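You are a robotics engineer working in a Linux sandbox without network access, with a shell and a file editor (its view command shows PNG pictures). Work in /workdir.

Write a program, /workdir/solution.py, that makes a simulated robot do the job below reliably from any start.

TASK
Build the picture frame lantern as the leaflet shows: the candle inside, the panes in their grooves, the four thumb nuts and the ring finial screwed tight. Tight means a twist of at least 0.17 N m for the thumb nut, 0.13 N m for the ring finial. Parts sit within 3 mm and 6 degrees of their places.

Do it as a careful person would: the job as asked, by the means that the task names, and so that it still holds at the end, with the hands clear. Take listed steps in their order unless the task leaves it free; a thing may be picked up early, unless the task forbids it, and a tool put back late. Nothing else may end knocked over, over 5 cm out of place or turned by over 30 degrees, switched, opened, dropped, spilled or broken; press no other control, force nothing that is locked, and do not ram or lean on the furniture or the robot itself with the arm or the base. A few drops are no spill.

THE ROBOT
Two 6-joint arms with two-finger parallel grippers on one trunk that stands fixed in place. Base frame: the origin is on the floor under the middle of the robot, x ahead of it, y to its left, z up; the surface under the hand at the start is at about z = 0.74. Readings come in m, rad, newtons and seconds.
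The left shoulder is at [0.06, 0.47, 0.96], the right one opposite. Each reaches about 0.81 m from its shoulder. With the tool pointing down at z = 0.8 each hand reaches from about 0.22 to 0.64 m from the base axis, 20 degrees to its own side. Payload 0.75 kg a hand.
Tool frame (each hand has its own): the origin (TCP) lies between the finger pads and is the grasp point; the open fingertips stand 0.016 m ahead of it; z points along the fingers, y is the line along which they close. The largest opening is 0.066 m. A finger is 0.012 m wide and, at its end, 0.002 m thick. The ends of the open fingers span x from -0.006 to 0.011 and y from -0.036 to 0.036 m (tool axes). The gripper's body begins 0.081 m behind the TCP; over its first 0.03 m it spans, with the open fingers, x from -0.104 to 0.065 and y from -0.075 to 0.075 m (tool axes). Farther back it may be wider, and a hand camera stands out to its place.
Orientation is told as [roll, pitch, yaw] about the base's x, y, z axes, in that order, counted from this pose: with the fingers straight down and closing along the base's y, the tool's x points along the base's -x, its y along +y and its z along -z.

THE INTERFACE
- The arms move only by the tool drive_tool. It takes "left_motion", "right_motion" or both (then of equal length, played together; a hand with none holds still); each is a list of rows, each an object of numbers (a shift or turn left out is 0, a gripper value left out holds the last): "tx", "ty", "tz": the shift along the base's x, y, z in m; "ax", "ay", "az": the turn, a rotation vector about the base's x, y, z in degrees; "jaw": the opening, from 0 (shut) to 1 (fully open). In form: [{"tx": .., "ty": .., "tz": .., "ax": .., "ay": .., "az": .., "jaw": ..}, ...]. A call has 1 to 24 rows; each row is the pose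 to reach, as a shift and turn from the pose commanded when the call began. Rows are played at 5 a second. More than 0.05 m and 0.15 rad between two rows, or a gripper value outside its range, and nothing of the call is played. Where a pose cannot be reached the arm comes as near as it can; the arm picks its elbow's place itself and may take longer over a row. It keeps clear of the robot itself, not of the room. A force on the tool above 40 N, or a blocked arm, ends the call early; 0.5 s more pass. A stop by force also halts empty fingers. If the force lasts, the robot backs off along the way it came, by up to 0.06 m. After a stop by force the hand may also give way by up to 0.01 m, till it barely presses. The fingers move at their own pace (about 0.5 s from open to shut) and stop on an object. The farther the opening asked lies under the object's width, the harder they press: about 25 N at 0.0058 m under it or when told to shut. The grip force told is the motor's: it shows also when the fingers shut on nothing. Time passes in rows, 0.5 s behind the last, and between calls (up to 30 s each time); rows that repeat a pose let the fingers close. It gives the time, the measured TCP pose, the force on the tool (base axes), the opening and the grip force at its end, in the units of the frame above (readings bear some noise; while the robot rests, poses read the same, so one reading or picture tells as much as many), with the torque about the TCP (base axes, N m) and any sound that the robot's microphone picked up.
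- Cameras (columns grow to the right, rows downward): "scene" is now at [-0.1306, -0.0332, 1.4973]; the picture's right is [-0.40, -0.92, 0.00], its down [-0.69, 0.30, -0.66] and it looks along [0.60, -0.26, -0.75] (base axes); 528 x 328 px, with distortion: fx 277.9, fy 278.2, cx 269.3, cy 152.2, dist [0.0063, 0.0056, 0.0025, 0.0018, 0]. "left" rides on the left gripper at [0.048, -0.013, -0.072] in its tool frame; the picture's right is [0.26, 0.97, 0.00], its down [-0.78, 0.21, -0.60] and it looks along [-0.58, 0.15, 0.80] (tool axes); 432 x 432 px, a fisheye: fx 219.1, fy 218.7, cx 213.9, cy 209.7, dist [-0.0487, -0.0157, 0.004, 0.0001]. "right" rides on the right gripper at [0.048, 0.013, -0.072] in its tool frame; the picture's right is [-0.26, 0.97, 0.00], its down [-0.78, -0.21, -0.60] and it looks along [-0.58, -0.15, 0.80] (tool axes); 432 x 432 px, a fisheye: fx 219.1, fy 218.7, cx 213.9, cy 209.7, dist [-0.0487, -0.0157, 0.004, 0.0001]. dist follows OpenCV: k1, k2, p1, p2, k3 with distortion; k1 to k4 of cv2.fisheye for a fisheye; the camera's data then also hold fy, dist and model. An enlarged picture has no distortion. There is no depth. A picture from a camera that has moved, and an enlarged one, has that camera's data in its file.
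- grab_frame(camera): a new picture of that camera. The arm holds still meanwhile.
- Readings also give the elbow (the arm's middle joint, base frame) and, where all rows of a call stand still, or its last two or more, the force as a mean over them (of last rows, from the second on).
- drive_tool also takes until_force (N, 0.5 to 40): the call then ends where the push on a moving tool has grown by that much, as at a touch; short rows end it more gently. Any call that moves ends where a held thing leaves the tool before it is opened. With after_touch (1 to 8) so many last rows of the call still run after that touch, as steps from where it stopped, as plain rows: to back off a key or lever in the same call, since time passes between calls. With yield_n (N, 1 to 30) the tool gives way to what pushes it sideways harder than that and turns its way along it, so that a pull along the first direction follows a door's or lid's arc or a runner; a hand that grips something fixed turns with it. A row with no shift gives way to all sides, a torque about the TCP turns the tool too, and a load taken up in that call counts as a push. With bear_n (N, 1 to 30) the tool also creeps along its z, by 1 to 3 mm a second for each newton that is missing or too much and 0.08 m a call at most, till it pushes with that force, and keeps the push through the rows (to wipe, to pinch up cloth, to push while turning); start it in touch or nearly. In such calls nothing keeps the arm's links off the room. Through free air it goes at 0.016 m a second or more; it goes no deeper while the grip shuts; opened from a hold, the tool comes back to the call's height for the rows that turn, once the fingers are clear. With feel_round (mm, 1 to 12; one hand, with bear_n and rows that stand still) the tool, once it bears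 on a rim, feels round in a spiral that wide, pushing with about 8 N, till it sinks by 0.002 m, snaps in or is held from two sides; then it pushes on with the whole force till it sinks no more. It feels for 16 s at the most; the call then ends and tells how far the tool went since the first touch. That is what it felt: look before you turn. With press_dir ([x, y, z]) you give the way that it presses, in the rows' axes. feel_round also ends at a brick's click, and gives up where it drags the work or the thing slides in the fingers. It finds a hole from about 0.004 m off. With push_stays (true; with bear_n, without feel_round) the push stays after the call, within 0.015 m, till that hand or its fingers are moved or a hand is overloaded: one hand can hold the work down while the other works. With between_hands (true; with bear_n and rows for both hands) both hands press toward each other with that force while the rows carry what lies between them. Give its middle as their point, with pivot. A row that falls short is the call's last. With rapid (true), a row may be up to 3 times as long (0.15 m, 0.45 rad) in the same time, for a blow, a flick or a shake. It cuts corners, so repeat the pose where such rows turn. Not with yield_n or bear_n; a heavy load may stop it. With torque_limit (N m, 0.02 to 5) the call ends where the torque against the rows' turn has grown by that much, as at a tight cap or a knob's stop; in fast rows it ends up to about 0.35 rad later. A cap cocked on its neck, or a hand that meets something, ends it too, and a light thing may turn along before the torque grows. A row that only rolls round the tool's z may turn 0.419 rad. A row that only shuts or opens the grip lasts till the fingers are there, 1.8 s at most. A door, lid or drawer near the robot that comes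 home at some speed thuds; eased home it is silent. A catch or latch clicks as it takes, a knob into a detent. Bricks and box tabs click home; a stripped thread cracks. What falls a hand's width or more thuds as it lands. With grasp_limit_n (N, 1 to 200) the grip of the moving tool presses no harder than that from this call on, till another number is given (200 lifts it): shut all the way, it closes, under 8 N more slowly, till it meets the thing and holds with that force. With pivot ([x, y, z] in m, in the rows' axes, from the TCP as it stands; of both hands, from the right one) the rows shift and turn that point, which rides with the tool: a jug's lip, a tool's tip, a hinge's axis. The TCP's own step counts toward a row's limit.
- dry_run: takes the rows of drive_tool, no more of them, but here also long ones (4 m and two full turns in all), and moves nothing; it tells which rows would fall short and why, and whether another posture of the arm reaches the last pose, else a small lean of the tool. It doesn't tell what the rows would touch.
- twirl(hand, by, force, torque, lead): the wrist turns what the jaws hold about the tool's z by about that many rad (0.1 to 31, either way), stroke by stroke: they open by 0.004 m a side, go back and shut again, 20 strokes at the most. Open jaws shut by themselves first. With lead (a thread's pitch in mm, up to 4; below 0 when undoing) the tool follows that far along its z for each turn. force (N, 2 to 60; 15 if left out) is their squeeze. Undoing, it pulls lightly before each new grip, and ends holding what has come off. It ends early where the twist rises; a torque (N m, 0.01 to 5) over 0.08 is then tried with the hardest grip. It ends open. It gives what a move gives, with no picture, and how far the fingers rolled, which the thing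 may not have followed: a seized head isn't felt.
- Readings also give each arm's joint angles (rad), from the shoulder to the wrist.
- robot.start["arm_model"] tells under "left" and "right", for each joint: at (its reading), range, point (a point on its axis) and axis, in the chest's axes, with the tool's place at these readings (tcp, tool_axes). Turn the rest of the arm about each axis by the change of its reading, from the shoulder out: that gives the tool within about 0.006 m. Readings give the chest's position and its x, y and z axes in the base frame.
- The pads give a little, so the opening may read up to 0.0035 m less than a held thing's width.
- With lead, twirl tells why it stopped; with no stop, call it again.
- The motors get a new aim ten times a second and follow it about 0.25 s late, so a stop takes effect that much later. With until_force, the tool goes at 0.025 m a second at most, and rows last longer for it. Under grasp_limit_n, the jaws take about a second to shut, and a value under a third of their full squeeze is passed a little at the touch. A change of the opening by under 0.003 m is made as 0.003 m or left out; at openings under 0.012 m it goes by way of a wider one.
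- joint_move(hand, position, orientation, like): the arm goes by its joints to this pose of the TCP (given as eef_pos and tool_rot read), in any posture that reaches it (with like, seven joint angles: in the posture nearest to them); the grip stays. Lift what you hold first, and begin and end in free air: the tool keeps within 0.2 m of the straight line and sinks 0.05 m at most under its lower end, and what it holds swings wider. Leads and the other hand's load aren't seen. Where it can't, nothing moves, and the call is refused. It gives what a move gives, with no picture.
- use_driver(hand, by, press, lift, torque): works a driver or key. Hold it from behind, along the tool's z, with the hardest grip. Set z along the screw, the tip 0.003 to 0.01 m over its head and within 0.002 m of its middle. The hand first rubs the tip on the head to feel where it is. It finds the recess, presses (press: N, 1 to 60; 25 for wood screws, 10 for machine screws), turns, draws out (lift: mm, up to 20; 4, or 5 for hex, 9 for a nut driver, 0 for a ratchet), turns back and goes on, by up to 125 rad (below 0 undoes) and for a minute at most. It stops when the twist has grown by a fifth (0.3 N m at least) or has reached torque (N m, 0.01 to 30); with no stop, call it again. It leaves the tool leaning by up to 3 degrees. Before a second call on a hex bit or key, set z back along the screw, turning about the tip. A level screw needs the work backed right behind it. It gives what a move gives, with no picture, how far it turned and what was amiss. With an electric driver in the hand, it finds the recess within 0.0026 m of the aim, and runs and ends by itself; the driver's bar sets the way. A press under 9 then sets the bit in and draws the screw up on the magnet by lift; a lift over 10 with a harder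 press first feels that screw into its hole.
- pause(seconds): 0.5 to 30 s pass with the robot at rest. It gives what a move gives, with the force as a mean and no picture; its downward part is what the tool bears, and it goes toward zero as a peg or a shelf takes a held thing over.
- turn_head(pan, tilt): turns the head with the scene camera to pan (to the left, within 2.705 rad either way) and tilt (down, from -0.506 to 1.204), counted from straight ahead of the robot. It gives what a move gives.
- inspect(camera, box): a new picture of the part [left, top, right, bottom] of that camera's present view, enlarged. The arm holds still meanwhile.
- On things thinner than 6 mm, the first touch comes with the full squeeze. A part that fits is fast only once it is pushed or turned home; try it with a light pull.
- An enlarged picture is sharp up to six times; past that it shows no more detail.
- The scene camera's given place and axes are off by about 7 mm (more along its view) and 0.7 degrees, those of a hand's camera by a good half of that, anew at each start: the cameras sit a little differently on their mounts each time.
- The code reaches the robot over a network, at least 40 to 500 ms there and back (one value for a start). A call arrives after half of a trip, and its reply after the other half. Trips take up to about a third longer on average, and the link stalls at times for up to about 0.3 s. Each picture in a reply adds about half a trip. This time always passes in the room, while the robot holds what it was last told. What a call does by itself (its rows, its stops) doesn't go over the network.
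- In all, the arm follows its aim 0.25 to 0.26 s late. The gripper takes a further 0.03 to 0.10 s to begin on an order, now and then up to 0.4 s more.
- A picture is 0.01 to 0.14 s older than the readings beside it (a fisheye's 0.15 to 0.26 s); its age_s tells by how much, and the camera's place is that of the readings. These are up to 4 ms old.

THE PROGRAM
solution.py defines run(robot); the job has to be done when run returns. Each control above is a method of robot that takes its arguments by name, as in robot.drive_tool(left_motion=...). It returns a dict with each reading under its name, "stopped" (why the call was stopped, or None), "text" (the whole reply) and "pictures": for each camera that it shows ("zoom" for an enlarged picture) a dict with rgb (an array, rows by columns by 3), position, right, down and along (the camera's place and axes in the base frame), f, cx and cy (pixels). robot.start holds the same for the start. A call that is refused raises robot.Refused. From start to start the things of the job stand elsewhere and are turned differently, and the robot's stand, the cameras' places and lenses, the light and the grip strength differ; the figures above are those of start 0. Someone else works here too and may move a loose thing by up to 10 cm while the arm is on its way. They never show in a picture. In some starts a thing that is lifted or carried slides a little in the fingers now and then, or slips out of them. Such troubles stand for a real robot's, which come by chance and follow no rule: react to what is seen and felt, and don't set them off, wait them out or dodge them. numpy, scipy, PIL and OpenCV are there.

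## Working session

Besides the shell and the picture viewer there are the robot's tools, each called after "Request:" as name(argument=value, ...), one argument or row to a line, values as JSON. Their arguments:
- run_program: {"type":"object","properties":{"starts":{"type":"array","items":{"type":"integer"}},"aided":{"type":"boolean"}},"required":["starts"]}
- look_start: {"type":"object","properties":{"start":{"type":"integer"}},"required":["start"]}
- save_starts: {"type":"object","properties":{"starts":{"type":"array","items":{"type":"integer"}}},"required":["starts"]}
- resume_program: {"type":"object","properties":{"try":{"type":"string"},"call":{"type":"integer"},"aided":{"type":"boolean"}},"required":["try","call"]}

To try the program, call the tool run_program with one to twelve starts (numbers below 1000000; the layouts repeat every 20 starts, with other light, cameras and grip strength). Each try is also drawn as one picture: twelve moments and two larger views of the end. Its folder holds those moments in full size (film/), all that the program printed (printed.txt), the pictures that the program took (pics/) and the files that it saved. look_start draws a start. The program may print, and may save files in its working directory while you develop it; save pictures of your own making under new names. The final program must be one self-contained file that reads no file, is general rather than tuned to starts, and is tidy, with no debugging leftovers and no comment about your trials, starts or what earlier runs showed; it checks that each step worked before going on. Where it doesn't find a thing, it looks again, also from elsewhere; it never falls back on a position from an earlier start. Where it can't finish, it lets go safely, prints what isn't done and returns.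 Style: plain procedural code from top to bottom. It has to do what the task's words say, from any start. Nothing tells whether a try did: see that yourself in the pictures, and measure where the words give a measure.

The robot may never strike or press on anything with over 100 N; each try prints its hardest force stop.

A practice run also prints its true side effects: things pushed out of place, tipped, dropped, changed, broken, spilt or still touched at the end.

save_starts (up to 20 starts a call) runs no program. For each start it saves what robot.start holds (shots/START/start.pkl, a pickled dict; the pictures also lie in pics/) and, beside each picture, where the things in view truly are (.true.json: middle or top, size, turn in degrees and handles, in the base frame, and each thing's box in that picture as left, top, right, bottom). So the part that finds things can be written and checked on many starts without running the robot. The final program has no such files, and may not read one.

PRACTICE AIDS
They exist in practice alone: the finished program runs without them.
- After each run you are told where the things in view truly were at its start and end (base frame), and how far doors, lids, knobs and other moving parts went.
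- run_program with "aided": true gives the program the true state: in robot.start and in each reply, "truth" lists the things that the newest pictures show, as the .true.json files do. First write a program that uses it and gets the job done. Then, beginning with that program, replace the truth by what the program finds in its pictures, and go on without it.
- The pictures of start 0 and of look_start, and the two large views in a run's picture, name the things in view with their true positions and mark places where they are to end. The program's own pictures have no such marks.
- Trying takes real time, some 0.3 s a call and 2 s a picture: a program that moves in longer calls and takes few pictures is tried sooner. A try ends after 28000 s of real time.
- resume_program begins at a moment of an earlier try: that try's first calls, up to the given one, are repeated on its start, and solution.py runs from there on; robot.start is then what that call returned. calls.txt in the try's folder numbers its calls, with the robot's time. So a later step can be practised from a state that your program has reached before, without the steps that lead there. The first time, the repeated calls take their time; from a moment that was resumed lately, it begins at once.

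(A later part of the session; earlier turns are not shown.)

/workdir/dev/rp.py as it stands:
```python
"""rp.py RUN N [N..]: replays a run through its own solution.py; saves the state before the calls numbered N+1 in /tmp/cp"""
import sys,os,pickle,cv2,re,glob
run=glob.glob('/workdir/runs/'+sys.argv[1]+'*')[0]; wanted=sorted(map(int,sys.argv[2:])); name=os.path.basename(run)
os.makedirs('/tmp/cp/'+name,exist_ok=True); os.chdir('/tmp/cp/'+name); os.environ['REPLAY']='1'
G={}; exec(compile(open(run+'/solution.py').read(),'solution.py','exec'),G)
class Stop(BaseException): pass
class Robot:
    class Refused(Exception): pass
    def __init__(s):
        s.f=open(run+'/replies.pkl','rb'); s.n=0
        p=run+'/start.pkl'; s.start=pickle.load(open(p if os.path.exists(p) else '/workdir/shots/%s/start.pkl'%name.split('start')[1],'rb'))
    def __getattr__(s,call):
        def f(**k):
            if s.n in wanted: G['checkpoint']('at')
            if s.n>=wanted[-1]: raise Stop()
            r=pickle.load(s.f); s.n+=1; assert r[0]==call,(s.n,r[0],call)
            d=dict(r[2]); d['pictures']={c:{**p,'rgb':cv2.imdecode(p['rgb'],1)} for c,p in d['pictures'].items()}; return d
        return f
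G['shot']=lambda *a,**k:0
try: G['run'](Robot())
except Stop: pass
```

```bash
cd /workdir; cat src/75_hunt*; diff -r src src_0140; cat dev/lib.py; cat dev/devtools.py
```

```text
# ---------------------------------------------------------------- finding a part that has fallen or was moved

CELL = 3 * MM


def viewpoints(centre):
    """Takes the hands to poses from which they see a place from several sides, and yields the arm at each."""
    count = 0
    for arm in sorted(S.arms, key=lambda arm: norm(arm.pivots[1] - centre)):
        mount = camera_mount(arm)
        ray = FINGERS_DOWN[:3, :3] @ mount[:3, :3] @ rays(arm.lens, np.reshape(GRID_BOX, (2, 2)).mean(0))
        bearing = np.arctan2(*(arm.pivots[1] - centre)[1::-1])
        for side, slope in ((0, 30), (75, 30), (-75, 30), (150, 18), (-150, 18), (0, 0), (40, 42), (-40, 42)):
            sight = -apply(spin(bearing + side * DEG) @ spin(slope * DEG, Y), Z)
            rotation = frame(turn(unit(np.cross(ray, sight)) * np.arccos(ray @ sight))) @ FINGERS_DOWN
            tool = shift(*centre - 0.33 * sight - apply(rotation, mount[:3, 3])) @ rotation
            tool = shift(z=max(clear_height(None) + 0.03 - tool[2, 3], 0)) @ tool
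            if count < 4 and strain(arm, tool[None], 0)[0] < np.inf:
                move(arm, [reach(arm, tool)], OPEN)
                count += 1
                yield arm
        park(arm)
        if count > 2:
            return


def find_pushed(view, form, pose, others):
    """The best fit of a square, upright shape that may have been pushed and turned on the mat."""
    maps, guesses = edge_maps(view), []
    shifts = np.array([[x, y, 0] for x in range(-55, 56) for y in range(-55, 56)]) * 2 * MM
    for yaw in np.arange(-44, 45, 2) * DEG:
        scores = edge_score(view, maps, form, pose @ spin(yaw), shifts)
        guesses.append((scores.max(), moved(pose @ spin(yaw), shifts[scores.argmax()])))
    return max((fit_shape([(view, others)], form, guess, spread(2, 0.03, 0.3, 2))
                for _, guess in sorted(guesses, key=lambda pair: -pair[0])[:8]), key=lambda fit: fit.share)


def check_places(view):
    """Measures the lantern and the racks anew. A loose part that is no longer in its place counts as lost."""
    for parts in [built()] + [[part] for part in known() if not part.built and part.kind is not PEG]:
        form, others = joined(parts) if parts[0].built else parts[0].kind.racked, in_the_way(parts)
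        fit = fit_shape([(view, others)], form, parts[0].pose, spread(3, 0.03 if parts[0].built else 0.3, 0.3, 3))
        note("check", parts[0].kind.name, fit.share, gap(fit.pose, parts[0].pose) * 1000)
        if parts[0].built and fit.share < 0.5:
            fit = max(fit, find_pushed(view, form, parts[0].pose, others), key=lambda fit: fit.share)
            note("pushed", fit.share, gap(fit.pose, parts[0].pose) * 1000)
        if parts[0].built and fit.share < 0.3:
            fit = search(view, BASE, [np.eye(4)], known(*parts)) or fit
        if fit.share > 0.3 and (parts[0].built or parts[0].kind not in KINDS):
            carry_along(parts, upright(fit.pose))
        elif 0 < fit.share < 0.25 and parts[0].kind in KINDS[1:]:
            parts[0].lost = True


def find_news(view, fingers):
    """Notes the edges in a picture that nothing known explains, and for each pixel the odds of an unknown thing."""
    mat = shape(block(S.mat / MM, (S.mat - MAT * Z) / MM))
    maps = edge_maps(view)
    old, taken = np.zeros(maps.shape, bool), ~silhouette(view, mat, np.eye(4))
    for form, pose in [(part.kind.form, part.pose) for part in known()] + [(mat, np.eye(4))]:
        seen, points, _ = visible_edges(view, form, pose, [])
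        tangents, length = form.edges[seen, 3:6] @ pose[:3, :3].T, min(form.radius / 14, 0.03)
        for along in np.linspace(-length, length, int(length / MM) + 2):
            old[edge_spots(view, points + along * tangents, tangents)] = True
        taken |= form is not mat and silhouette(view, form, pose)
    blind = view.rgb[..., 2] == 0
    for form, pose, _ in fingers:
        blind |= silhouette(view, form, pose)
    blind = ndimage.maximum_filter(blind, 11)
    view.news = maps * ~ndimage.maximum_filter(old, (3, 5, 5), mode="wrap") * ~blind
    blue = ndimage.binary_closing(is_blue(view.plain), border_value=1)
    strange = ndimage.binary_opening(~blue & ~ndimage.maximum_filter(taken, 5) & ~blind)
    odds = np.maximum(strange, view.news.max(0)) - ndimage.minimum_filter(blue, 5) * 1.5
    view.odds = np.pad(ndimage.gaussian_filter(ndimage.maximum_filter(odds, 3), 1)[1:-1, 1:-1], 1)


def evidence(views, centre):
    """The odds of an unknown thing in each cell round a place, and the cells."""
    low = np.maximum(centre - 0.17, S.mat.min(0) - [0.02, 0.06, 0.012])
    high = np.minimum(centre + [0.17, 0.17, 0.24], S.mat.max(0) + [0.06, 0.06, 0.25])
    cells = np.stack(np.meshgrid(*map(np.arange, low, high, [CELL] * 3), indexing="ij"), -1)
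    odds = np.mean([view.odds[nearest_pixels(view, cells)] for view, _ in views], 0)
    odds[cells[..., 2] < ground(cells) - CELL] = -1
    for part in known():
        near = norm(cells - apply(part.pose, part.kind.form.middle)) < part.kind.form.radius
        odds[near] -= inside(cells[near], part.kind.form, part.pose, -MM)
    return np.pad(odds[1:-1, 1:-1, 1:-1], 1, constant_values=-1), cells


def scatter(form, odds, cells, chance, count):
    """Random poses that put a point of a shape in a likely cell. Half of them stand or lie level."""
    weights = (odds - 0.5 * odds.max()).clip(0).ravel() ** 2
    angles = chance.uniform(0, 2 * np.pi, (count, 3))
    angles[:, 1] = np.arccos(chance.uniform(-1, 1, count))
    angles[::2, 1:] = chance.integers(0, 4, (count // 2, 2)) * np.pi / 2
    poses = np.tile(np.eye(4), (count, 1, 1))
    poses[:, :3, :3] = Rotation.from_euler("ZYZ", angles).as_matrix()
    spots = cells.reshape(-1, 3)[chance.choice(odds.size, count, p=weights / weights.sum())]
    poses[:, :3, 3] = spots - placed(chance.choice(form.edges[:, :3], (count, 1)), poses)[:, 0]
    return poses


def climb(form, poses, score, chance, sizes, counts):
    """Improves unlike poses by random steps of shrinking size, while fewer and fewer go on; gives the best first."""
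    for size, count in zip(np.geomspace(*sizes, 8), np.geomspace(*counts, 8).astype(int)):
        poses = poses[np.argsort(-score(poses, size))]
        extents = (placed(form.corners[::len(form.corners) // 40 | 1], poses) @ CUBE.T).max(1)
        unlike = np.unique(extents // (2 * size + 3 * MM), axis=0, return_index=True)[1]
        poses = poses[np.sort(unlike)[:count]]
        for _ in range(4):
            trials = np.repeat(poses[:, None], int(np.sqrt(counts[0] / count) * 3), 1)
            steps = chance.normal(size=(*trials.shape[:2], 6)) * size * np.repeat([0.6, 0.8 / form.radius], 3)
            steps[:, 0] = 0
            trials[..., :3, 3] += trials[..., :3, :3] @ form.middle + steps[..., :3]
            turned = turn(steps[..., 3:].reshape(-1, 3)).reshape(len(poses), -1, 3, 3)
            trials[..., :3, :3] = turned @ poses[:, None, :3, :3]
            trials[..., :3, 3] -= trials[..., :3, :3] @ form.middle
            scores = score(trials.reshape(-1, 4, 4), size).reshape(len(poses), -1)
            poses = trials[np.arange(len(poses)), scores.argmax(1)]
    return poses[np.argsort(-score(poses, sizes[1]))]


def find_anywhere(views, form, centre, guesses):
    """The best fit of a shape, near one of the guesses or in any other pose, to what is new in pictures of a place."""
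    chance, (odds, cells) = np.random.default_rng(S.hunts), evidence(views, centre)
    edges = chance.permutation(form.edges)[:64]
    soft = ndimage.gaussian_filter(ndimage.maximum_filter(odds, 2), 0.7)
    blurred = {blur: [ndimage.gaussian_filter(ndimage.maximum_filter(view.news, (1, blur, blur)),
                                              (0.5, blur / 2, blur / 2), mode="wrap") for view, _ in views]
               for blur in (1, 3)}

    def filling(poses, size, count=32):
        index = ((placed(edges[:count, :3], poses) - cells[0, 0, 0]) / CELL + 0.5).astype(int)
        return (soft if size > CELL else odds).ravel()[np.ravel_multi_index(index.T, odds.shape, "clip")].mean(0)

    def matching(poses, size):
        points, tangents, total = placed(edges[:, :3], poses), edges[:, 3:6] @ poses[:, :3, :3].transpose(0, 2, 1), 0
        for (view, _), maps in zip(views, blurred[3 if size > 1.2 * MM else 1]):
            sideways = edges[:, 6:] * unit(np.cross(tangents, points - view.pose[:3, 3]))
            total += maps[edge_spots(view, points + sideways, tangents)].mean(1) / len(views)
        return total + 0.3 * filling(poses, 0)

    poses = np.concatenate([poses[np.argsort(-filling(poses, 1, 16))[:1000]]
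                            for poses in (scatter(form, odds, cells, chance, 100000) for _ in range(6))])
    if form.radius > 0.04:
        poses = climb(form, poses, filling, chance, (7 * MM, 2 * MM), (4000, 600))
    poses = climb(form, poses, matching, chance, (3 * MM, 0.5 * MM), (600, 24))
    others = [(part.kind.form, part.pose, 0.5 * MM) for part in known()]
    views = [(view, others + fingers) for view, fingers in views]
    fits = [fit_shape(views, form, pose, spread(1.5, 1.5, 2, 2)) for pose in [*poses, *guesses]]
    for fit in fits:
        fit.novelty = matching(fit.pose[None], 0)[0]
        fit.merit = fit.share * min(fit.count / 150, 1) * np.sqrt(np.clip(fit.novelty / 0.5, 0, 1.5))
    return max(fits, key=lambda fit: fit.merit)


def confirm(part):
    """Measures a found part in close pictures from several sides, and tells its ends apart."""
    form, views = part.kind.form, []
    for arm in viewpoints(apply(part.pose, form.middle)):
        look(arm)
        views += sights(arm, [part], False)
    views.append((close_up(None, apply(part.pose, form.corners)), in_the_way([part])))
    fits = [fit_shape(views, form, pose, spread(1.5, 1.5, 2, 2)) for pose in (part.pose, flipped(form, part.pose))]
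    fit = max(fits, key=lambda fit: (fit.share - 0.3) * fit.count + 15 * fit.pose[2, 2])
    note("CONFIRM", part.kind.name, [((one.share - 0.3) * one.count, one.pose[2, 2]) for one in fits], fit.shares, (apply(fit.pose, form.middle) - [0, 0, S.grid[2, 3]]) * 1000, fit.pose[:3, 2])
    shot("confirm", views, form, fit.pose)
    part.pose = flipped(form, fit.pose) if part.kind.reversible and fit.pose[2, 2] < 0 else fit.pose
    if is_level(part) and abs(part.pose[2, 3] - S.grid[2, 3]) < MM:
        part.pose = shift(z=S.grid[2, 3] - part.pose[2, 3]) @ upright(part.pose)
    part.heights = [part.pose[2, 3]]
    part.lost = fit.share < (0.3 if part.kind is RING else 0.42)


def hunt(part, seat):
    """Looks for a lost part where it was last and in its seat, then all over the mat."""
    last = apply(part.pose, part.kind.form.middle)
    places = np.linspace(*S.mat[np.argsort(S.mat[:, 1])].reshape(2, 2, 3).mean(1), 9)[1::2]
    guesses = [part.pose, seat @ spin(heading(inverse(seat) @ part.pose)), seat]
    guesses += [holder.pose for holder in known() if holder.kind is HOLDER and part.kind is PANE]
    for centre in [last, *places[np.argsort(norm(places - last))]]:
        centre, S.hunts = np.r_[centre[:2], S.grid[2, 3] + 0.03], S.hunts + 1
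        views = [(S.overview, [])] + [(look(arm), hand_shapes(tool_pose(arm), arm.opening, 2 * MM)[:2])
                                      for arm in viewpoints(centre)]
        for view, fingers in views:
            find_news(view, fingers)
        fit = find_anywhere(views, part.kind.form, centre, guesses)
        note("HUNT", part.kind.name, centre * 1000, fit.share, fit.novelty, fit.merit, fit.pose[:3, 3] * 1000, fit.pose[:3, 2])
        keep_views(views, part)
        if fit.merit > (0.24 if part.kind is RING else 0.33):
            part.pose = fit.pose
            confirm(part)
            if not part.lost:
                return
diff -r src/50_plan.py src_0140/50_plan.py
117,120c117,119
< def has_room(arm, part, poses, grips, openings, widths):
<     """Whether the open hand can come down to each of many grips on a part, close on the part and lift it."""
<     tools = poses @ grips
<     free = ~collides(open_hands(tools, widths)[:2] + open_hands(tools, (widths + openings) / 2)[:2])
---
> def has_room(arm, part, poses, grips, openings):
>     """Whether the open hand can come down to each of many grips on a part, and lift the part."""
>     tools, free = poses @ grips, np.ones(len(poses), bool)
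133,134c132,133
< def free_spots(view, part, *gone):
<     """Places on the mat with room for a part, once some others are gone."""
---
> def free_spots(view, part):
>     """Places on the mat with room for a part."""
140,142c139,140
<     for other in (part, *gone):
<         if other.kind.rack is None:
<             bare |= ndimage.binary_dilation(silhouette(view, other.kind.form, other.pose), iterations=3)
---
>     if part.kind.rack is None:
>         bare |= ndimage.binary_dilation(silhouette(view, form, part.pose), iterations=3)
169,170c167
<         width=place.width, opening=min(opening, OPEN),
<         release=min(opening if tool is None else place.width + 0.01, OPEN))
---
>         opening=min(opening, OPEN), release=min(opening if tool is None else place.width + 0.01, OPEN))
210c207
<         widths = np.array([way.width for way in ways])
---
>         widths = np.array([way.place.width for way in ways])
221d217
<     widths = np.array([way.width for way in ways])
226c222
<     costs[where, how] += np.where(has_room(arm, part, poses[where], grips[how], openings[how], widths[how]), 0, np.inf)
---
>     costs[where, how] += np.where(has_room(arm, part, poses[where], grips[how], openings[how]), 0, np.inf)
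256c252
< def lay_bys(part, *gone):
---
> def lay_bys(part):
263c259
<     spots, chosen = free_spots(S.overview, part, *gone), []
---
>     spots, chosen = free_spots(S.overview, part), []
diff -r src/60_hand.py src_0140/60_hand.py
243c243
<     arm.held, arm.grip, arm.width, arm.release = part, way.grip, way.width, way.release
---
>     arm.held, arm.grip, arm.width, arm.release = part, way.grip, way.place.width, way.release
249,250c249
<         across = tool_pose(arm)[:3, 1] * [1, 1, 0]  # the closing fingers may have pushed the part this way
<         part.pose = moved(standing, across * (gap(tool_pose(arm) @ inverse(way.grip), standing)[:3] @ across))
---
>         part.pose = standing
diff -r src/80_run.py src_0140/80_run.py
10,11c10
<         with suppress(Trouble):
<             measure_grip(arm)
---
>         measure_grip(arm)
28,58c27,28
< def overlook():
<     """Takes a picture of the whole mat, with the hands out of the way."""
<     for arm in S.arms:
<         withdraw(arm)
<     S.overview = panorama()
< 
< 
< def take_stock(step):
<     """Finds out where everything is."""
<     overlook()
<     check_places(S.overview)
<     for part in [part for part in S.parts if part.lost]:
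<         hunt(part, step.support.pose @ step.pose)
< 
< 
< def next_move(part, step, askew, *gone):
<     """The move that takes a part into its place, or else to a rest on its way there, once others are gone; or None."""
<     chart(known(part, *gone))
<     straight_up = step.entry + 0.012 if norm(gap(part.pose, step.support.pose @ step.pose)[:2]) < 0.01 else 0.03
<     takes = takings(part, part.pose, askew, straight_up)
<     way = route(part, step, takes, [], 0)
<     if way is not None or not takes:
<         return way
<     if not gone:
<         overlook()
<     stops = lay_bys(part, *gone)
<     return next(filter(None, (route(part, step, takes, stops, hops) for hops in (1, 2, 3))), None)
< 
< 
< def move_aside(part, spots, berth):
<     """Puts a part down somewhere farther than berth from some spots; tells whether it could."""
---
> def next_move(part, step):
>     """The move that takes a part into its place, or else to a rest on its way there; or None."""
60,77c30,39
<     takes = takings(part, part.pose, False, 0.03)
<     for rest, arm in product(sum(lay_bys(part), []), S.arms):
<         ways = [way for way in takes if way.arm is arm]
<         if ways and tilt(rest.pose) < DEG and norm(spots - rest.pose[:3, 3]).min() > berth:
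<             way = best_move(part, ways, *access(arm, part, rest.puts, ways, rest.entry), rest)
<             if way is not None:
<                 note("ASIDE", part.kind.name, arm.name, way.cost, way.target[:3, 3] * 1000)
<                 pick(part, way)
<                 leave(arm, way.target, rest.holder)
<                 return True
<     return False
< 
< 
< def make_room(part, step):
<     """Moves the loose part aside that keeps a part from being fetched, if there is one."""
<     loose = [other for other in known(part) if other.kind in KINDS and not other.built]
<     for other in sorted(loose, key=lambda other: norm(other.pose[:3, 3] - part.pose[:3, 3]))[:4]:
<         way = next_move(part, step, False, other)
---
>     straight_up = step.entry + 0.012 if norm(gap(part.pose, step.support.pose @ step.pose)[:2]) < 0.01 else 0.03
>     takes, stops = [], []
>     for askew, hops in product((False, True), range(4)):
>         takes = takes if hops else takings(part, part.pose, askew, straight_up)
>         if hops and takes and not stops:
>             for arm in S.arms:
>                 withdraw(arm)
>             S.overview = panorama()
>             stops = lay_bys(part)
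>         way = route(part, step, takes, stops, hops)
79,81c41,42
<             spots = np.array([apply(pose, part.kind.form.middle) for pose in (part.pose, way.target)])
<             if move_aside(other, spots, part.kind.form.radius + other.kind.form.radius + 0.025):
<                 return
---
>             return way
>     return None
87,91c48
<         way = next_move(part, step, False)
<         if way is None:
<             take_stock(step)
<             make_room(part, step)
<             way = next_move(part, step, False) or next_move(part, step, True)
---
>         way = next_move(part, step)
188c145
<     holding = SimpleNamespace(grip=arm.grip, width=arm.width, release=arm.release)
---
>     holding = SimpleNamespace(grip=arm.grip, release=arm.release)
202c159,162
<     take_stock(step)
---
>     S.overview = panorama()
>     check_places(S.overview)
>     for part in [part for part in S.parts if part.lost]:
>         hunt(part, step.support.pose @ step.pose)
import sys,glob,json,pickle,time,re
from PIL import Image
import os
for f in sorted(glob.glob('/workdir/src/*.py')):
    exec(compile(open(f).read(),f,'exec'))
from plot import panel,sheet
np.set_printoptions(precision=2,suppress=True,linewidth=170)
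S.grid=shift(0.003,-0.007,0.746); S.misprint=np.zeros((2,200))
def load(path):
    c=json.load(open(path+'.json')); c={k:(np.array(v) if isinstance(v,list) else v) for k,v in c.items()}
    c['rgb']=np.array(Image.open(path+'.png').convert('RGB')); return make_view(c)
def overlay(view,items,scale=2,crop=None):
    im=cv2.resize(np.asarray(view.rgb).clip(0,255).astype(np.uint8),None,fx=scale,fy=scale,interpolation=cv2.INTER_CUBIC); allp=[]
    for it in items:
        form,pose,others=it[:3]; col=it[3] if len(it)>3 else (255,0,0)
        _,p,a=visible_edges(view,form,pose,others)
        if not len(p): continue
        uv=(project(view,p)+0.5)*scale-0.5; allp.append(uv)
        for u in uv: cv2.circle(im,(int(u[0]*16),int(u[1]*16)),14,col,-1,cv2.LINE_AA,4)
    if crop and allp:
        a=np.concatenate(allp); c=(a.min(0)+a.max(0))/2; r=(a.max(0)-a.min(0)).max()/2+15
        M=np.array([[crop/2/r,0,crop/2-c[0]*crop/2/r],[0,crop/2/r,crop/2-c[1]*crop/2/r]])
        im=cv2.warpAffine(np.asarray(view.rgb).clip(0,255).astype(np.uint8),M@np.array([[scale,0,(scale-1)/2],[0,scale,(scale-1)/2],[0,0,1]]),(crop,crop),flags=cv2.INTER_CUBIC)
        for it,uv in zip([i for i in items],allp):
            for u in uv@M[:,:2].T+M[:,2]: cv2.circle(im,(int(u[0]*16),int(u[1]*16)),14,it[3] if len(it)>3 else (255,0,0),-1,cv2.LINE_AA,4)
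    return im

def note(*a): print(*[round(float(x), 2) if isinstance(x, (float, np.floating)) else x for x in a])
def replies(run):
    f=open(f'/workdir/runs/{run}/replies.pkl','rb'); out=[]
    while True:
        try: out.append(pickle.load(f))
        except EOFError: return out
def picture(r):
    p=dict(list(r[2]['pictures'].values())[0]); p['rgb']=cv2.imdecode(p['rgb'],1); return p
class _U(pickle.Unpickler):
    def persistent_load(self, n): return [k for k in KINDS+[HOLDER,CROSS,BARS,PEG] if k.name == n][0]
def restore(path):
    d, n = _U(open(path, 'rb')).load(); vars(S).update(d); return n

def shot(*a,**k): pass
def _sag(*a): pass
def checkpoint(*a): pass
def resume(run,n,path=None):
    """state before call n+1 of a run (made by rp.py), with the following replies fed to command()"""
    run=os.path.basename(glob.glob('/workdir/runs/'+run+'*')[0])
    path=path or (glob.glob(f'/workdir/runs/{run}/cp_{n:04d}_*')+glob.glob(f'/tmp/cp/{run}/cp_{n:04d}_*'))[0]
    restore(path)
    for st,p in zip(LEAFLET,S._steps): st.part=p
    it=iter(replies(run)[n:])
    class R:
        def __getattr__(s,call):
            def f(**k):
                r=next(it); assert r[0]==call,(r[0],call); d=dict(r[2]); d['pictures']={c:{**p,'rgb':cv2.imdecode(p['rgb'],1)} for c,p in d['pictures'].items()}; return d
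            return f
    S.robot=R()
def keep_views(*a): pass
S.hunts=0
S.balance={k:np.ones(3,np.float32) for k in ("scene","left","right")}


import pickle, time, os, re
np.set_printoptions(precision=2, suppress=True, linewidth=250)
_T0 = time.time(); _N = [0, 0.0, 0]
def note(*a):
    with open('log.txt', 'a') as f:
        print(f'[{_N[0]} {_N[1]:.0f}s]', *[round(float(x), 2) if isinstance(x, (float, np.floating)) else x for x in a], file=f)
_command = command
def command(name, **k):
    r = _command(name, **k); _N[0] += 1; _keep(name, k, r); _N[1] = r.get('time_s', _N[1])
    if name == 'twirl' or r.get('stopped') or 'sound' in r.get('text', '').lower() or 'out of reach' in r.get('text', ''): note('REPLY', name, [l for l in r['text'].split('\n') if not re.match('(left_|right_|chest|head|time_s)', l)])
    return r
def shot(tag, views, form, pose, size=400):
    ims = []
    for view, others in views:
        _, p, _ = visible_edges(view, form, pose, others)
        allp = project(view, apply(pose, form.corners)); lo = np.maximum(allp.min(0) - 12, 0); hi = np.minimum(allp.max(0) + 12, view.rgb.shape[1::-1])
        if (hi - lo).min() < 10: lo, hi = np.zeros(2), np.array(view.rgb.shape[1::-1])
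        k = size / (hi - lo).max(); M = np.c_[np.eye(2) * k, size / 2 - k * (lo + hi) / 2]
        im = cv2.warpAffine(view.rgb.clip(0, 255).astype(np.uint8), M, (size, size), flags=cv2.INTER_CUBIC)
        for u in project(view, p) * k + M[:, 2] if len(p) else []: cv2.circle(im, (int(u[0] * 16), int(u[1] * 16)), 16, (255, 0, 0), -1, cv2.LINE_AA, 4)
        ims.append(im)
    os.makedirs('shots', exist_ok=True); _N[2] += 1
    cv2.imwrite(f'shots/{_N[0]:04d}_{tag}.jpg'.replace(' ', '_'), np.concatenate(ims, 1)[..., ::-1])
class _P(pickle.Pickler):
    def persistent_id(self, o):
        for k in KINDS+[HOLDER,CROSS,BARS,PEG]:
            if o is k: return k.name
class _U(pickle.Unpickler):
    def persistent_load(self, n): return [k for k in KINDS+[HOLDER,CROSS,BARS,PEG] if k.name == n][0]
def checkpoint(tag):
    _P(open(f'cp_{_N[0]:04d}_{tag}.pkl'.replace(' ', '_'), 'wb')).dump(({**{k: v for k, v in vars(S).items() if k not in ('robot','overview')}, '_steps':[st.part for st in LEAFLET]}, _N[0]))
def restore(path):
    d, n = _U(open(path, 'rb')).load(); vars(S).update(d); _N[0] = n
    for st,p in zip(LEAFLET,d['_steps']): st.part=p
_set_up = set_up
def set_up(robot):
    if not os.environ.get('REPLAY'): pickle.dump({k: v for k, v in robot.start.items() if k != 'truth'}, open('start.pkl', 'wb'))
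    _set_up(robot)
def _keep(name, k, r):
    d = {a: b for a, b in r.items() if a not in ('pictures', 'truth', 'arm_model')}
    d['pictures'] = {c: {**p, 'rgb': cv2.imencode('.png', np.asarray(p['rgb'], np.uint8), [cv2.IMWRITE_PNG_COMPRESSION, 1])[1]} for c, p in (r.get('pictures') or {}).items()}
    if not os.environ.get('REPLAY'): pickle.dump((name, k, d), open('replies.pkl', 'ab'))
def _sag(arm, ways): pickle.dump((arm.name, _N[0], ways, arm.aim - arm.joints, arm.joints.copy(), arm.held and arm.held.kind.name), open('sag.pkl', 'ab'))
def keep_views(views, part):
    keep = [({k: (v.clip(0, 255).astype(np.uint8) if k == 'rgb' else v) for k, v in vars(one).items() if k in ('rgb', 'pose', 'told', 'focal', 'centre', 'fisheye')}, [(pose, margin) for _, pose, margin in others]) for one, others in views]
    pickle.dump((keep, [i for i, p in enumerate(S.parts) if p is part][0]), open(f'hunt_{_N[0]:04d}.pkl', 'wb')); checkpoint('hunt')
```

```bash
cd /workdir; cat src/30_arm.py; head -40 src/00_head.py
```

```text
# ---------------------------------------------------------------- arms

JOINTS = [0, 1, 3, 4, 5, 6]
OPEN = 0.066
LINK, HAND = 0.303, 0.2  # the length of the upper arm and of the forearm, and from the wrist to the TCP
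CRANK = 0.195  # how far the upper arm leans at the shoulder's zero
FINGERS_DOWN = frame(np.diag([-1.0, 1.0, -1.0]))
SLACK = np.array([5.5, 11.5, 7.0, 2.5, 1.5, 5.0]) * 1e-3  # how far friction lets each joint trail its aim
SOFTNESS = np.array([0, 38, 30, 95, 30, 0]) * 1e-3  # how far the hand's weight bends each joint, for each m of lever
ENCODER_NOISE = 0.5e-3
CALIBRATION_DOUBT = np.r_[[0.04] * 6, [4 * MM] * 3, [0.008] * 3, [0.02] * 3, [0.01] * 3]


def make_arm(name, start):
    model, chest = start["arm_model"][name], np.array(start["chest position"])
    left, _, right = np.linalg.svd(np.array(model["tool_axes"]).T)
    arm = SimpleNamespace(
        name=name, at=np.array(model["at"])[JOINTS], limits=np.array(model["range"])[JOINTS],
        pivots=np.array(model["point"])[JOINTS] + chest, axes=unit(np.array(model["axis"])[JOINTS]),
        end=frame(left @ right, np.array(model["tcp"]) + chest),
        calibration=np.zeros(18), sightings=[], correction=np.zeros(6), sag=np.zeros(6),
        drags=[0.05], held=None, grip=None, width=0, release=0, lens=make_view(start["pictures"][name]))
    read_arm(arm, start)
    arm.aim = arm.joints.copy()
    arm.mount = inverse(forward(arm, arm.joints)[0]) @ arm.lens.told
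    return arm


def read_arm(arm, reply):
    told = frame(Rotation.from_euler("xyz", reply[arm.name + "_tool_rot"]).as_matrix(), reply[arm.name + "_eef_pos"])
    arm.joints = np.array(reply[arm.name + "_joint angles"])[JOINTS]
    pose, slope = forward(arm, arm.joints)
    scale = np.array([5, 5, 5, 1, 1, 1.0])
    slope, miss = slope * scale[:, None], gap(told @ FINGERS_DOWN, pose) * scale
    arm.joints += np.linalg.solve(slope.T @ slope + np.eye(6), slope.T @ miss)
    arm.opening, arm.squeeze = reply[arm.name + "_grip_width"], reply[arm.name + "_finger_force"]
    arm.force, arm.torque = np.array(reply[arm.name + "_ft_force"]), np.array(reply[arm.name + "_moment"])


def forward(arm, joints):
    """The tool's pose at these joint angles, and its slope with respect to them."""
    rotations = turn(arm.axes * (joints - arm.at)[:, None])
    pose, pivots, axes = np.eye(4), [], []
    for rotation, pivot, axis in zip(rotations, arm.pivots, arm.axes):
        pivots.append(apply(pose, pivot))
        axes.append(pose[:3, :3] @ axis)
        pose = pose @ frame(rotation, pivot - rotation @ pivot)
    pose = pose @ arm.end
    return pose, np.c_[np.cross(axes, pose[:3, 3] - pivots), axes].T


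def stand(arm):
    return nudge(np.eye(4), arm.calibration[12:])


def zeros(arm):
    return arm.calibration[:6] + arm.correction


def tool_pose(arm, joints=None):
    """Where the tool truly is."""
    return stand(arm) @ forward(arm, (arm.joints if joints is None else joints) + zeros(arm))[0]


def camera_mount(arm):
    return nudge(arm.mount, arm.calibration[6:12])


def solve_joints(arm, goal, joints):
    """The joint readings at which the tool is truly at goal, or None."""
    goal, joints = inverse(stand(arm)) @ goal, joints + zeros(arm)
    for _ in range(40):
        pose, slope = forward(arm, joints)
        miss = gap(goal, pose)
        if norm(miss) < 1e-6:
            joints = joints - zeros(arm)
            inside = (joints > arm.limits[:, 0] + 0.05) & (joints < arm.limits[:, 1] - 0.05)
            return joints if inside.all() and joints[2] > 0.3 else None
        step = np.linalg.solve(slope.T @ slope + 1e-6 * np.eye(6), slope.T @ miss)
        joints = joints + step * min(1, 0.4 / abs(step).max())
    return None


def camera_slopes(arm, joints):
    """The camera's pose and its slopes with respect to the joints and to the calibration."""
    tool, by_joints = forward(arm, joints + arm.calibration[:6])
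    camera = stand(arm) @ tool @ camera_mount(arm)
    by_joints[:3] += np.cross(by_joints[3:].T, apply(tool, camera_mount(arm)[:3, 3]) - tool[:3, 3]).T
    by_stand = np.eye(6)
    by_stand[:3, 3:] = np.cross(np.eye(3), camera[:3, 3]).T
    return camera, by_joints, np.c_[by_joints, np.kron(np.eye(2), tool[:3, :3]), by_stand]


def calibrate(arm):
    """Fits the joints' zeros, the camera's mount and the arm's stand to all camera poses seen so far."""
    for _ in range(3):
        total = np.diag(CALIBRATION_DOUBT ** -2)
        pull = -total @ arm.calibration
        for joints, seen in arm.sightings:
            camera, by_joints, slope = camera_slopes(arm, joints)
            weight = np.linalg.inv(np.linalg.inv(seen.certainty) + by_joints @ by_joints.T * ENCODER_NOISE ** 2)
            miss = gap(seen.pose, camera)
            weight /= 1 + miss @ weight @ miss / 30
            total += slope.T @ weight @ slope
            pull += slope.T @ weight @ miss
        arm.calibration += np.linalg.solve(total, pull)


def command(name, **arguments):
    reply = getattr(S.robot, name)(**arguments)
    for arm in S.arms:
        if arm.name + "_eef_pos" in reply:
            read_arm(arm, reply)
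            if arm.held is not None:
                arm.held.pose = tool_pose(arm) @ inverse(arm.grip)
    return reply


def play(arm, aims, jaw, **options):
    """Plays joint aims as the rows of one call; tells whether all of them were played."""
    start = forward(arm, arm.aim)[0]
    rows = []
    for aim in aims:
        step = gap(forward(arm, aim)[0], start)
        rows.append(dict(zip(("tx", "ty", "tz", "ax", "ay", "az"), map(float, np.r_[step[:3], step[3:] / DEG]))))
        if jaw is not None:
            rows[-1]["jaw"] = float(np.clip(jaw / OPEN, 0, 1))
    reply = command("drive_tool", **{arm.name + "_motion": rows}, **options)
    done = not reply["stopped"] and "out of reach" not in reply["text"]
    arm.aim = aims[-1].copy() if done else arm.joints.copy()
    if arm.held is not None and "left the tool" in (reply["stopped"] or ""):
        lose_hold(arm)
    return done


def lose_hold(arm):
    part, arm.held = arm.held, None
    part.lost = True
    raise Trouble(f"the {part.kind.name} is not in the hand")


def drive(arm, aims, jaw=None, **options):
    """Plays joint aims, with rows between those that lie far apart; tells whether all of them were played."""
    rows = [arm.aim]
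    for aim in aims:
        step, change = gap(forward(arm, aim)[0], forward(arm, rows[-1])[0]), abs(aim - rows[-1])
        angle = change[5] / 0.41 if change[:5].max() < 1e-9 else max(norm(step[3:]), change.max() / 3) / 0.14
        rows += list(np.linspace(rows[-1], aim, int(max(norm(step[:3]) / 0.045, angle)) + 2)[1:])
    return all(play(arm, rows[first:first + 24], jaw, **options) for first in range(1, len(rows), 24))


def take_over(arm):
    """Rows count from the commanded pose. A move to a stated pose, the present one, makes that known."""
    pose, arm.aim = forward(arm, arm.joints)[0], arm.joints.copy()
    orientation = Rotation.from_matrix((pose @ FINGERS_DOWN)[:3, :3]).as_euler("xyz")
    with suppress(S.robot.Refused):
        command("joint_move", hand=arm.name, position=pose[:3, 3].tolist(), orientation=orientation.tolist(),
                like=np.insert(arm.joints, 2, 0).tolist())


def postures(arm, tools):
    """Rough joint angles, with the elbow up, for many tool poses, and how far the wrist is from the shoulder."""
    tools, side = inverse(stand(arm)) @ tools, arm.axes[0, 2]
    wrists = tools[:, :3, 3] - HAND * tools[:, :3, 2] - arm.pivots[1]
    stretch, bearing = norm(wrists), np.arctan2(wrists[:, 1], wrists[:, 0])
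    slope, bend = np.arccos(wrists[:, 2] / stretch), np.arccos((stretch / (2 * LINK)).clip(0, 1))
    cos, sin = np.cos(bearing)[:, None], np.sin(bearing)[:, None]
    ahead, across, up = cos * tools[:, 0] + sin * tools[:, 1], cos * tools[:, 1] - sin * tools[:, 0], tools[:, 2]
    cos, sin = np.cos(slope + bend)[:, None], np.sin(slope + bend)[:, None]
    below, along = cos * ahead - sin * up, sin * ahead + cos * up
    joints = np.c_[side * bearing, slope - bend - CRANK, 2 * bend + CRANK, side * np.arctan2(across[:, 2], below[:, 2]),
                   np.arccos(along[:, 2].clip(-1, 1)), side * np.arctan2(along[:, 1], -along[:, 0])]
    return joints - zeros(arm), stretch


def reach(arm, goal):
    """The joint readings for a tool pose in the arm's usual posture, or None."""
    return solve_joints(arm, goal, postures(arm, goal[None])[0][0])


def straight(arm, goal):
    """The joint path on which the tool goes straight to goal."""
    path = [arm.joints]
    start = tool_pose(arm, path[0])
    step = gap(goal, start)
    count = int(max(norm(step[:3]) / 0.01, norm(step[3:]) / 0.1)) + 1
    for number in range(1, count + 1):
        path.append(solve_joints(arm, nudge(start, step * number / count), path[-1]))
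        if path[-1] is None:
            raise Trouble("a pose is out of reach")
    return path[1:]


def aim_for(arm, joints, ways=0):
    """The aim that brings the joints to these angles against gravity, and against friction if they come these ways."""
    pose, slope = forward(arm, joints)
    levers = slope[2] + np.cross(slope[3:].T, -0.1 * pose[:3, 2])[:, 2]
    return joints + arm.sag + SOFTNESS * levers + SLACK * ways


def follow(arm, path, jaw=None, pace=1.0, **options):
    """Moves along a joint path, easing out. Each joint is led by what its friction holds it back."""
    corners = np.array([arm.joints, *path])
    fine = np.concatenate([np.linspace(a, b, int(abs(b - a).max() / 0.05) + 1, endpoint=False)
                           for a, b in zip(corners, corners[1:])] + [corners[-1:]])
    poses = [forward(arm, joints)[0] for joints in fine]
    steps = np.array([gap(b, a) for a, b in zip(poses, poses[1:])])
    time = np.r_[0, np.cumsum(np.maximum(norm(steps[:, :3]) / 0.03 / pace, norm(steps[:, 3:]) / 0.1) + 1e-9)]
    ticks = time[-1] * (1 - np.linspace(1, 0, int(1.4 * time[-1]) + 3) ** 1.4)
    rows = np.array([np.interp(ticks, time, column) for column in fine.T]).T
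    aims, lead, ways = [], arm.aim - corners[0], np.zeros(6)
    for before, joints in zip(rows, rows[1:]):
        ways = np.where(abs(joints - before) > 2e-4, np.sign(joints - before), ways)
        aims.append(np.where(ways == 0, joints + lead, aim_for(arm, joints, ways)))
    return drive(arm, aims + aims[-1:] * 2, jaw, **options)


def learn_sag(arm, ways):
    """Learns where the joints rest about their aim, after a free move in these directions."""
    surprise = abs(ways) * (arm.aim - aim_for(arm, arm.joints, ways))
    arm.sag += surprise - np.clip(0.4 * surprise, -4e-3, 4e-3)
    _sag(arm, ways)


def move(arm, path, jaw=None, pace=1.0):
    """Follows a path through free air."""
    before = ([arm.joints] + list(path))[-2]
    if not follow(arm, path, jaw, pace):
        raise Trouble(f"the {arm.name} arm was stopped on its way")
    learn_sag(arm, np.sign(path[-1] - before) * (abs(path[-1] - before) > 0.004))
"""Builds the picture frame lantern.

The cutting mat's printed grid is the reference for all measuring: it gives the true pose of a
camera from one picture, and with that each arm is calibrated. Parts are found and measured by
fitting their edges to pictures. Lengths are in m and poses are 4 x 4 matrices in the world frame,
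which is the robot's base frame levelled on the mat. Part shapes are written in mm.
"""
from contextlib import suppress
from itertools import product
from types import SimpleNamespace

import cv2
import numpy as np
from scipy import ndimage
from scipy.spatial import ConvexHull
from scipy.spatial.transform import Rotation

MM = 0.001
DEG = np.pi / 180
X, Y, Z = np.eye(3)
S = SimpleNamespace()  # everything that is learnt during a run


class Trouble(Exception):
    """A step did not work."""


def amended(record, **changes):
    return SimpleNamespace(**{**vars(record), **changes})


# ---------------------------------------------------------------- poses

def frame(rotation=np.eye(3), position=(0, 0, 0)):
    pose = np.eye(4)
    pose[:3, :3] = rotation
    pose[:3, 3] = position
    return pose
```

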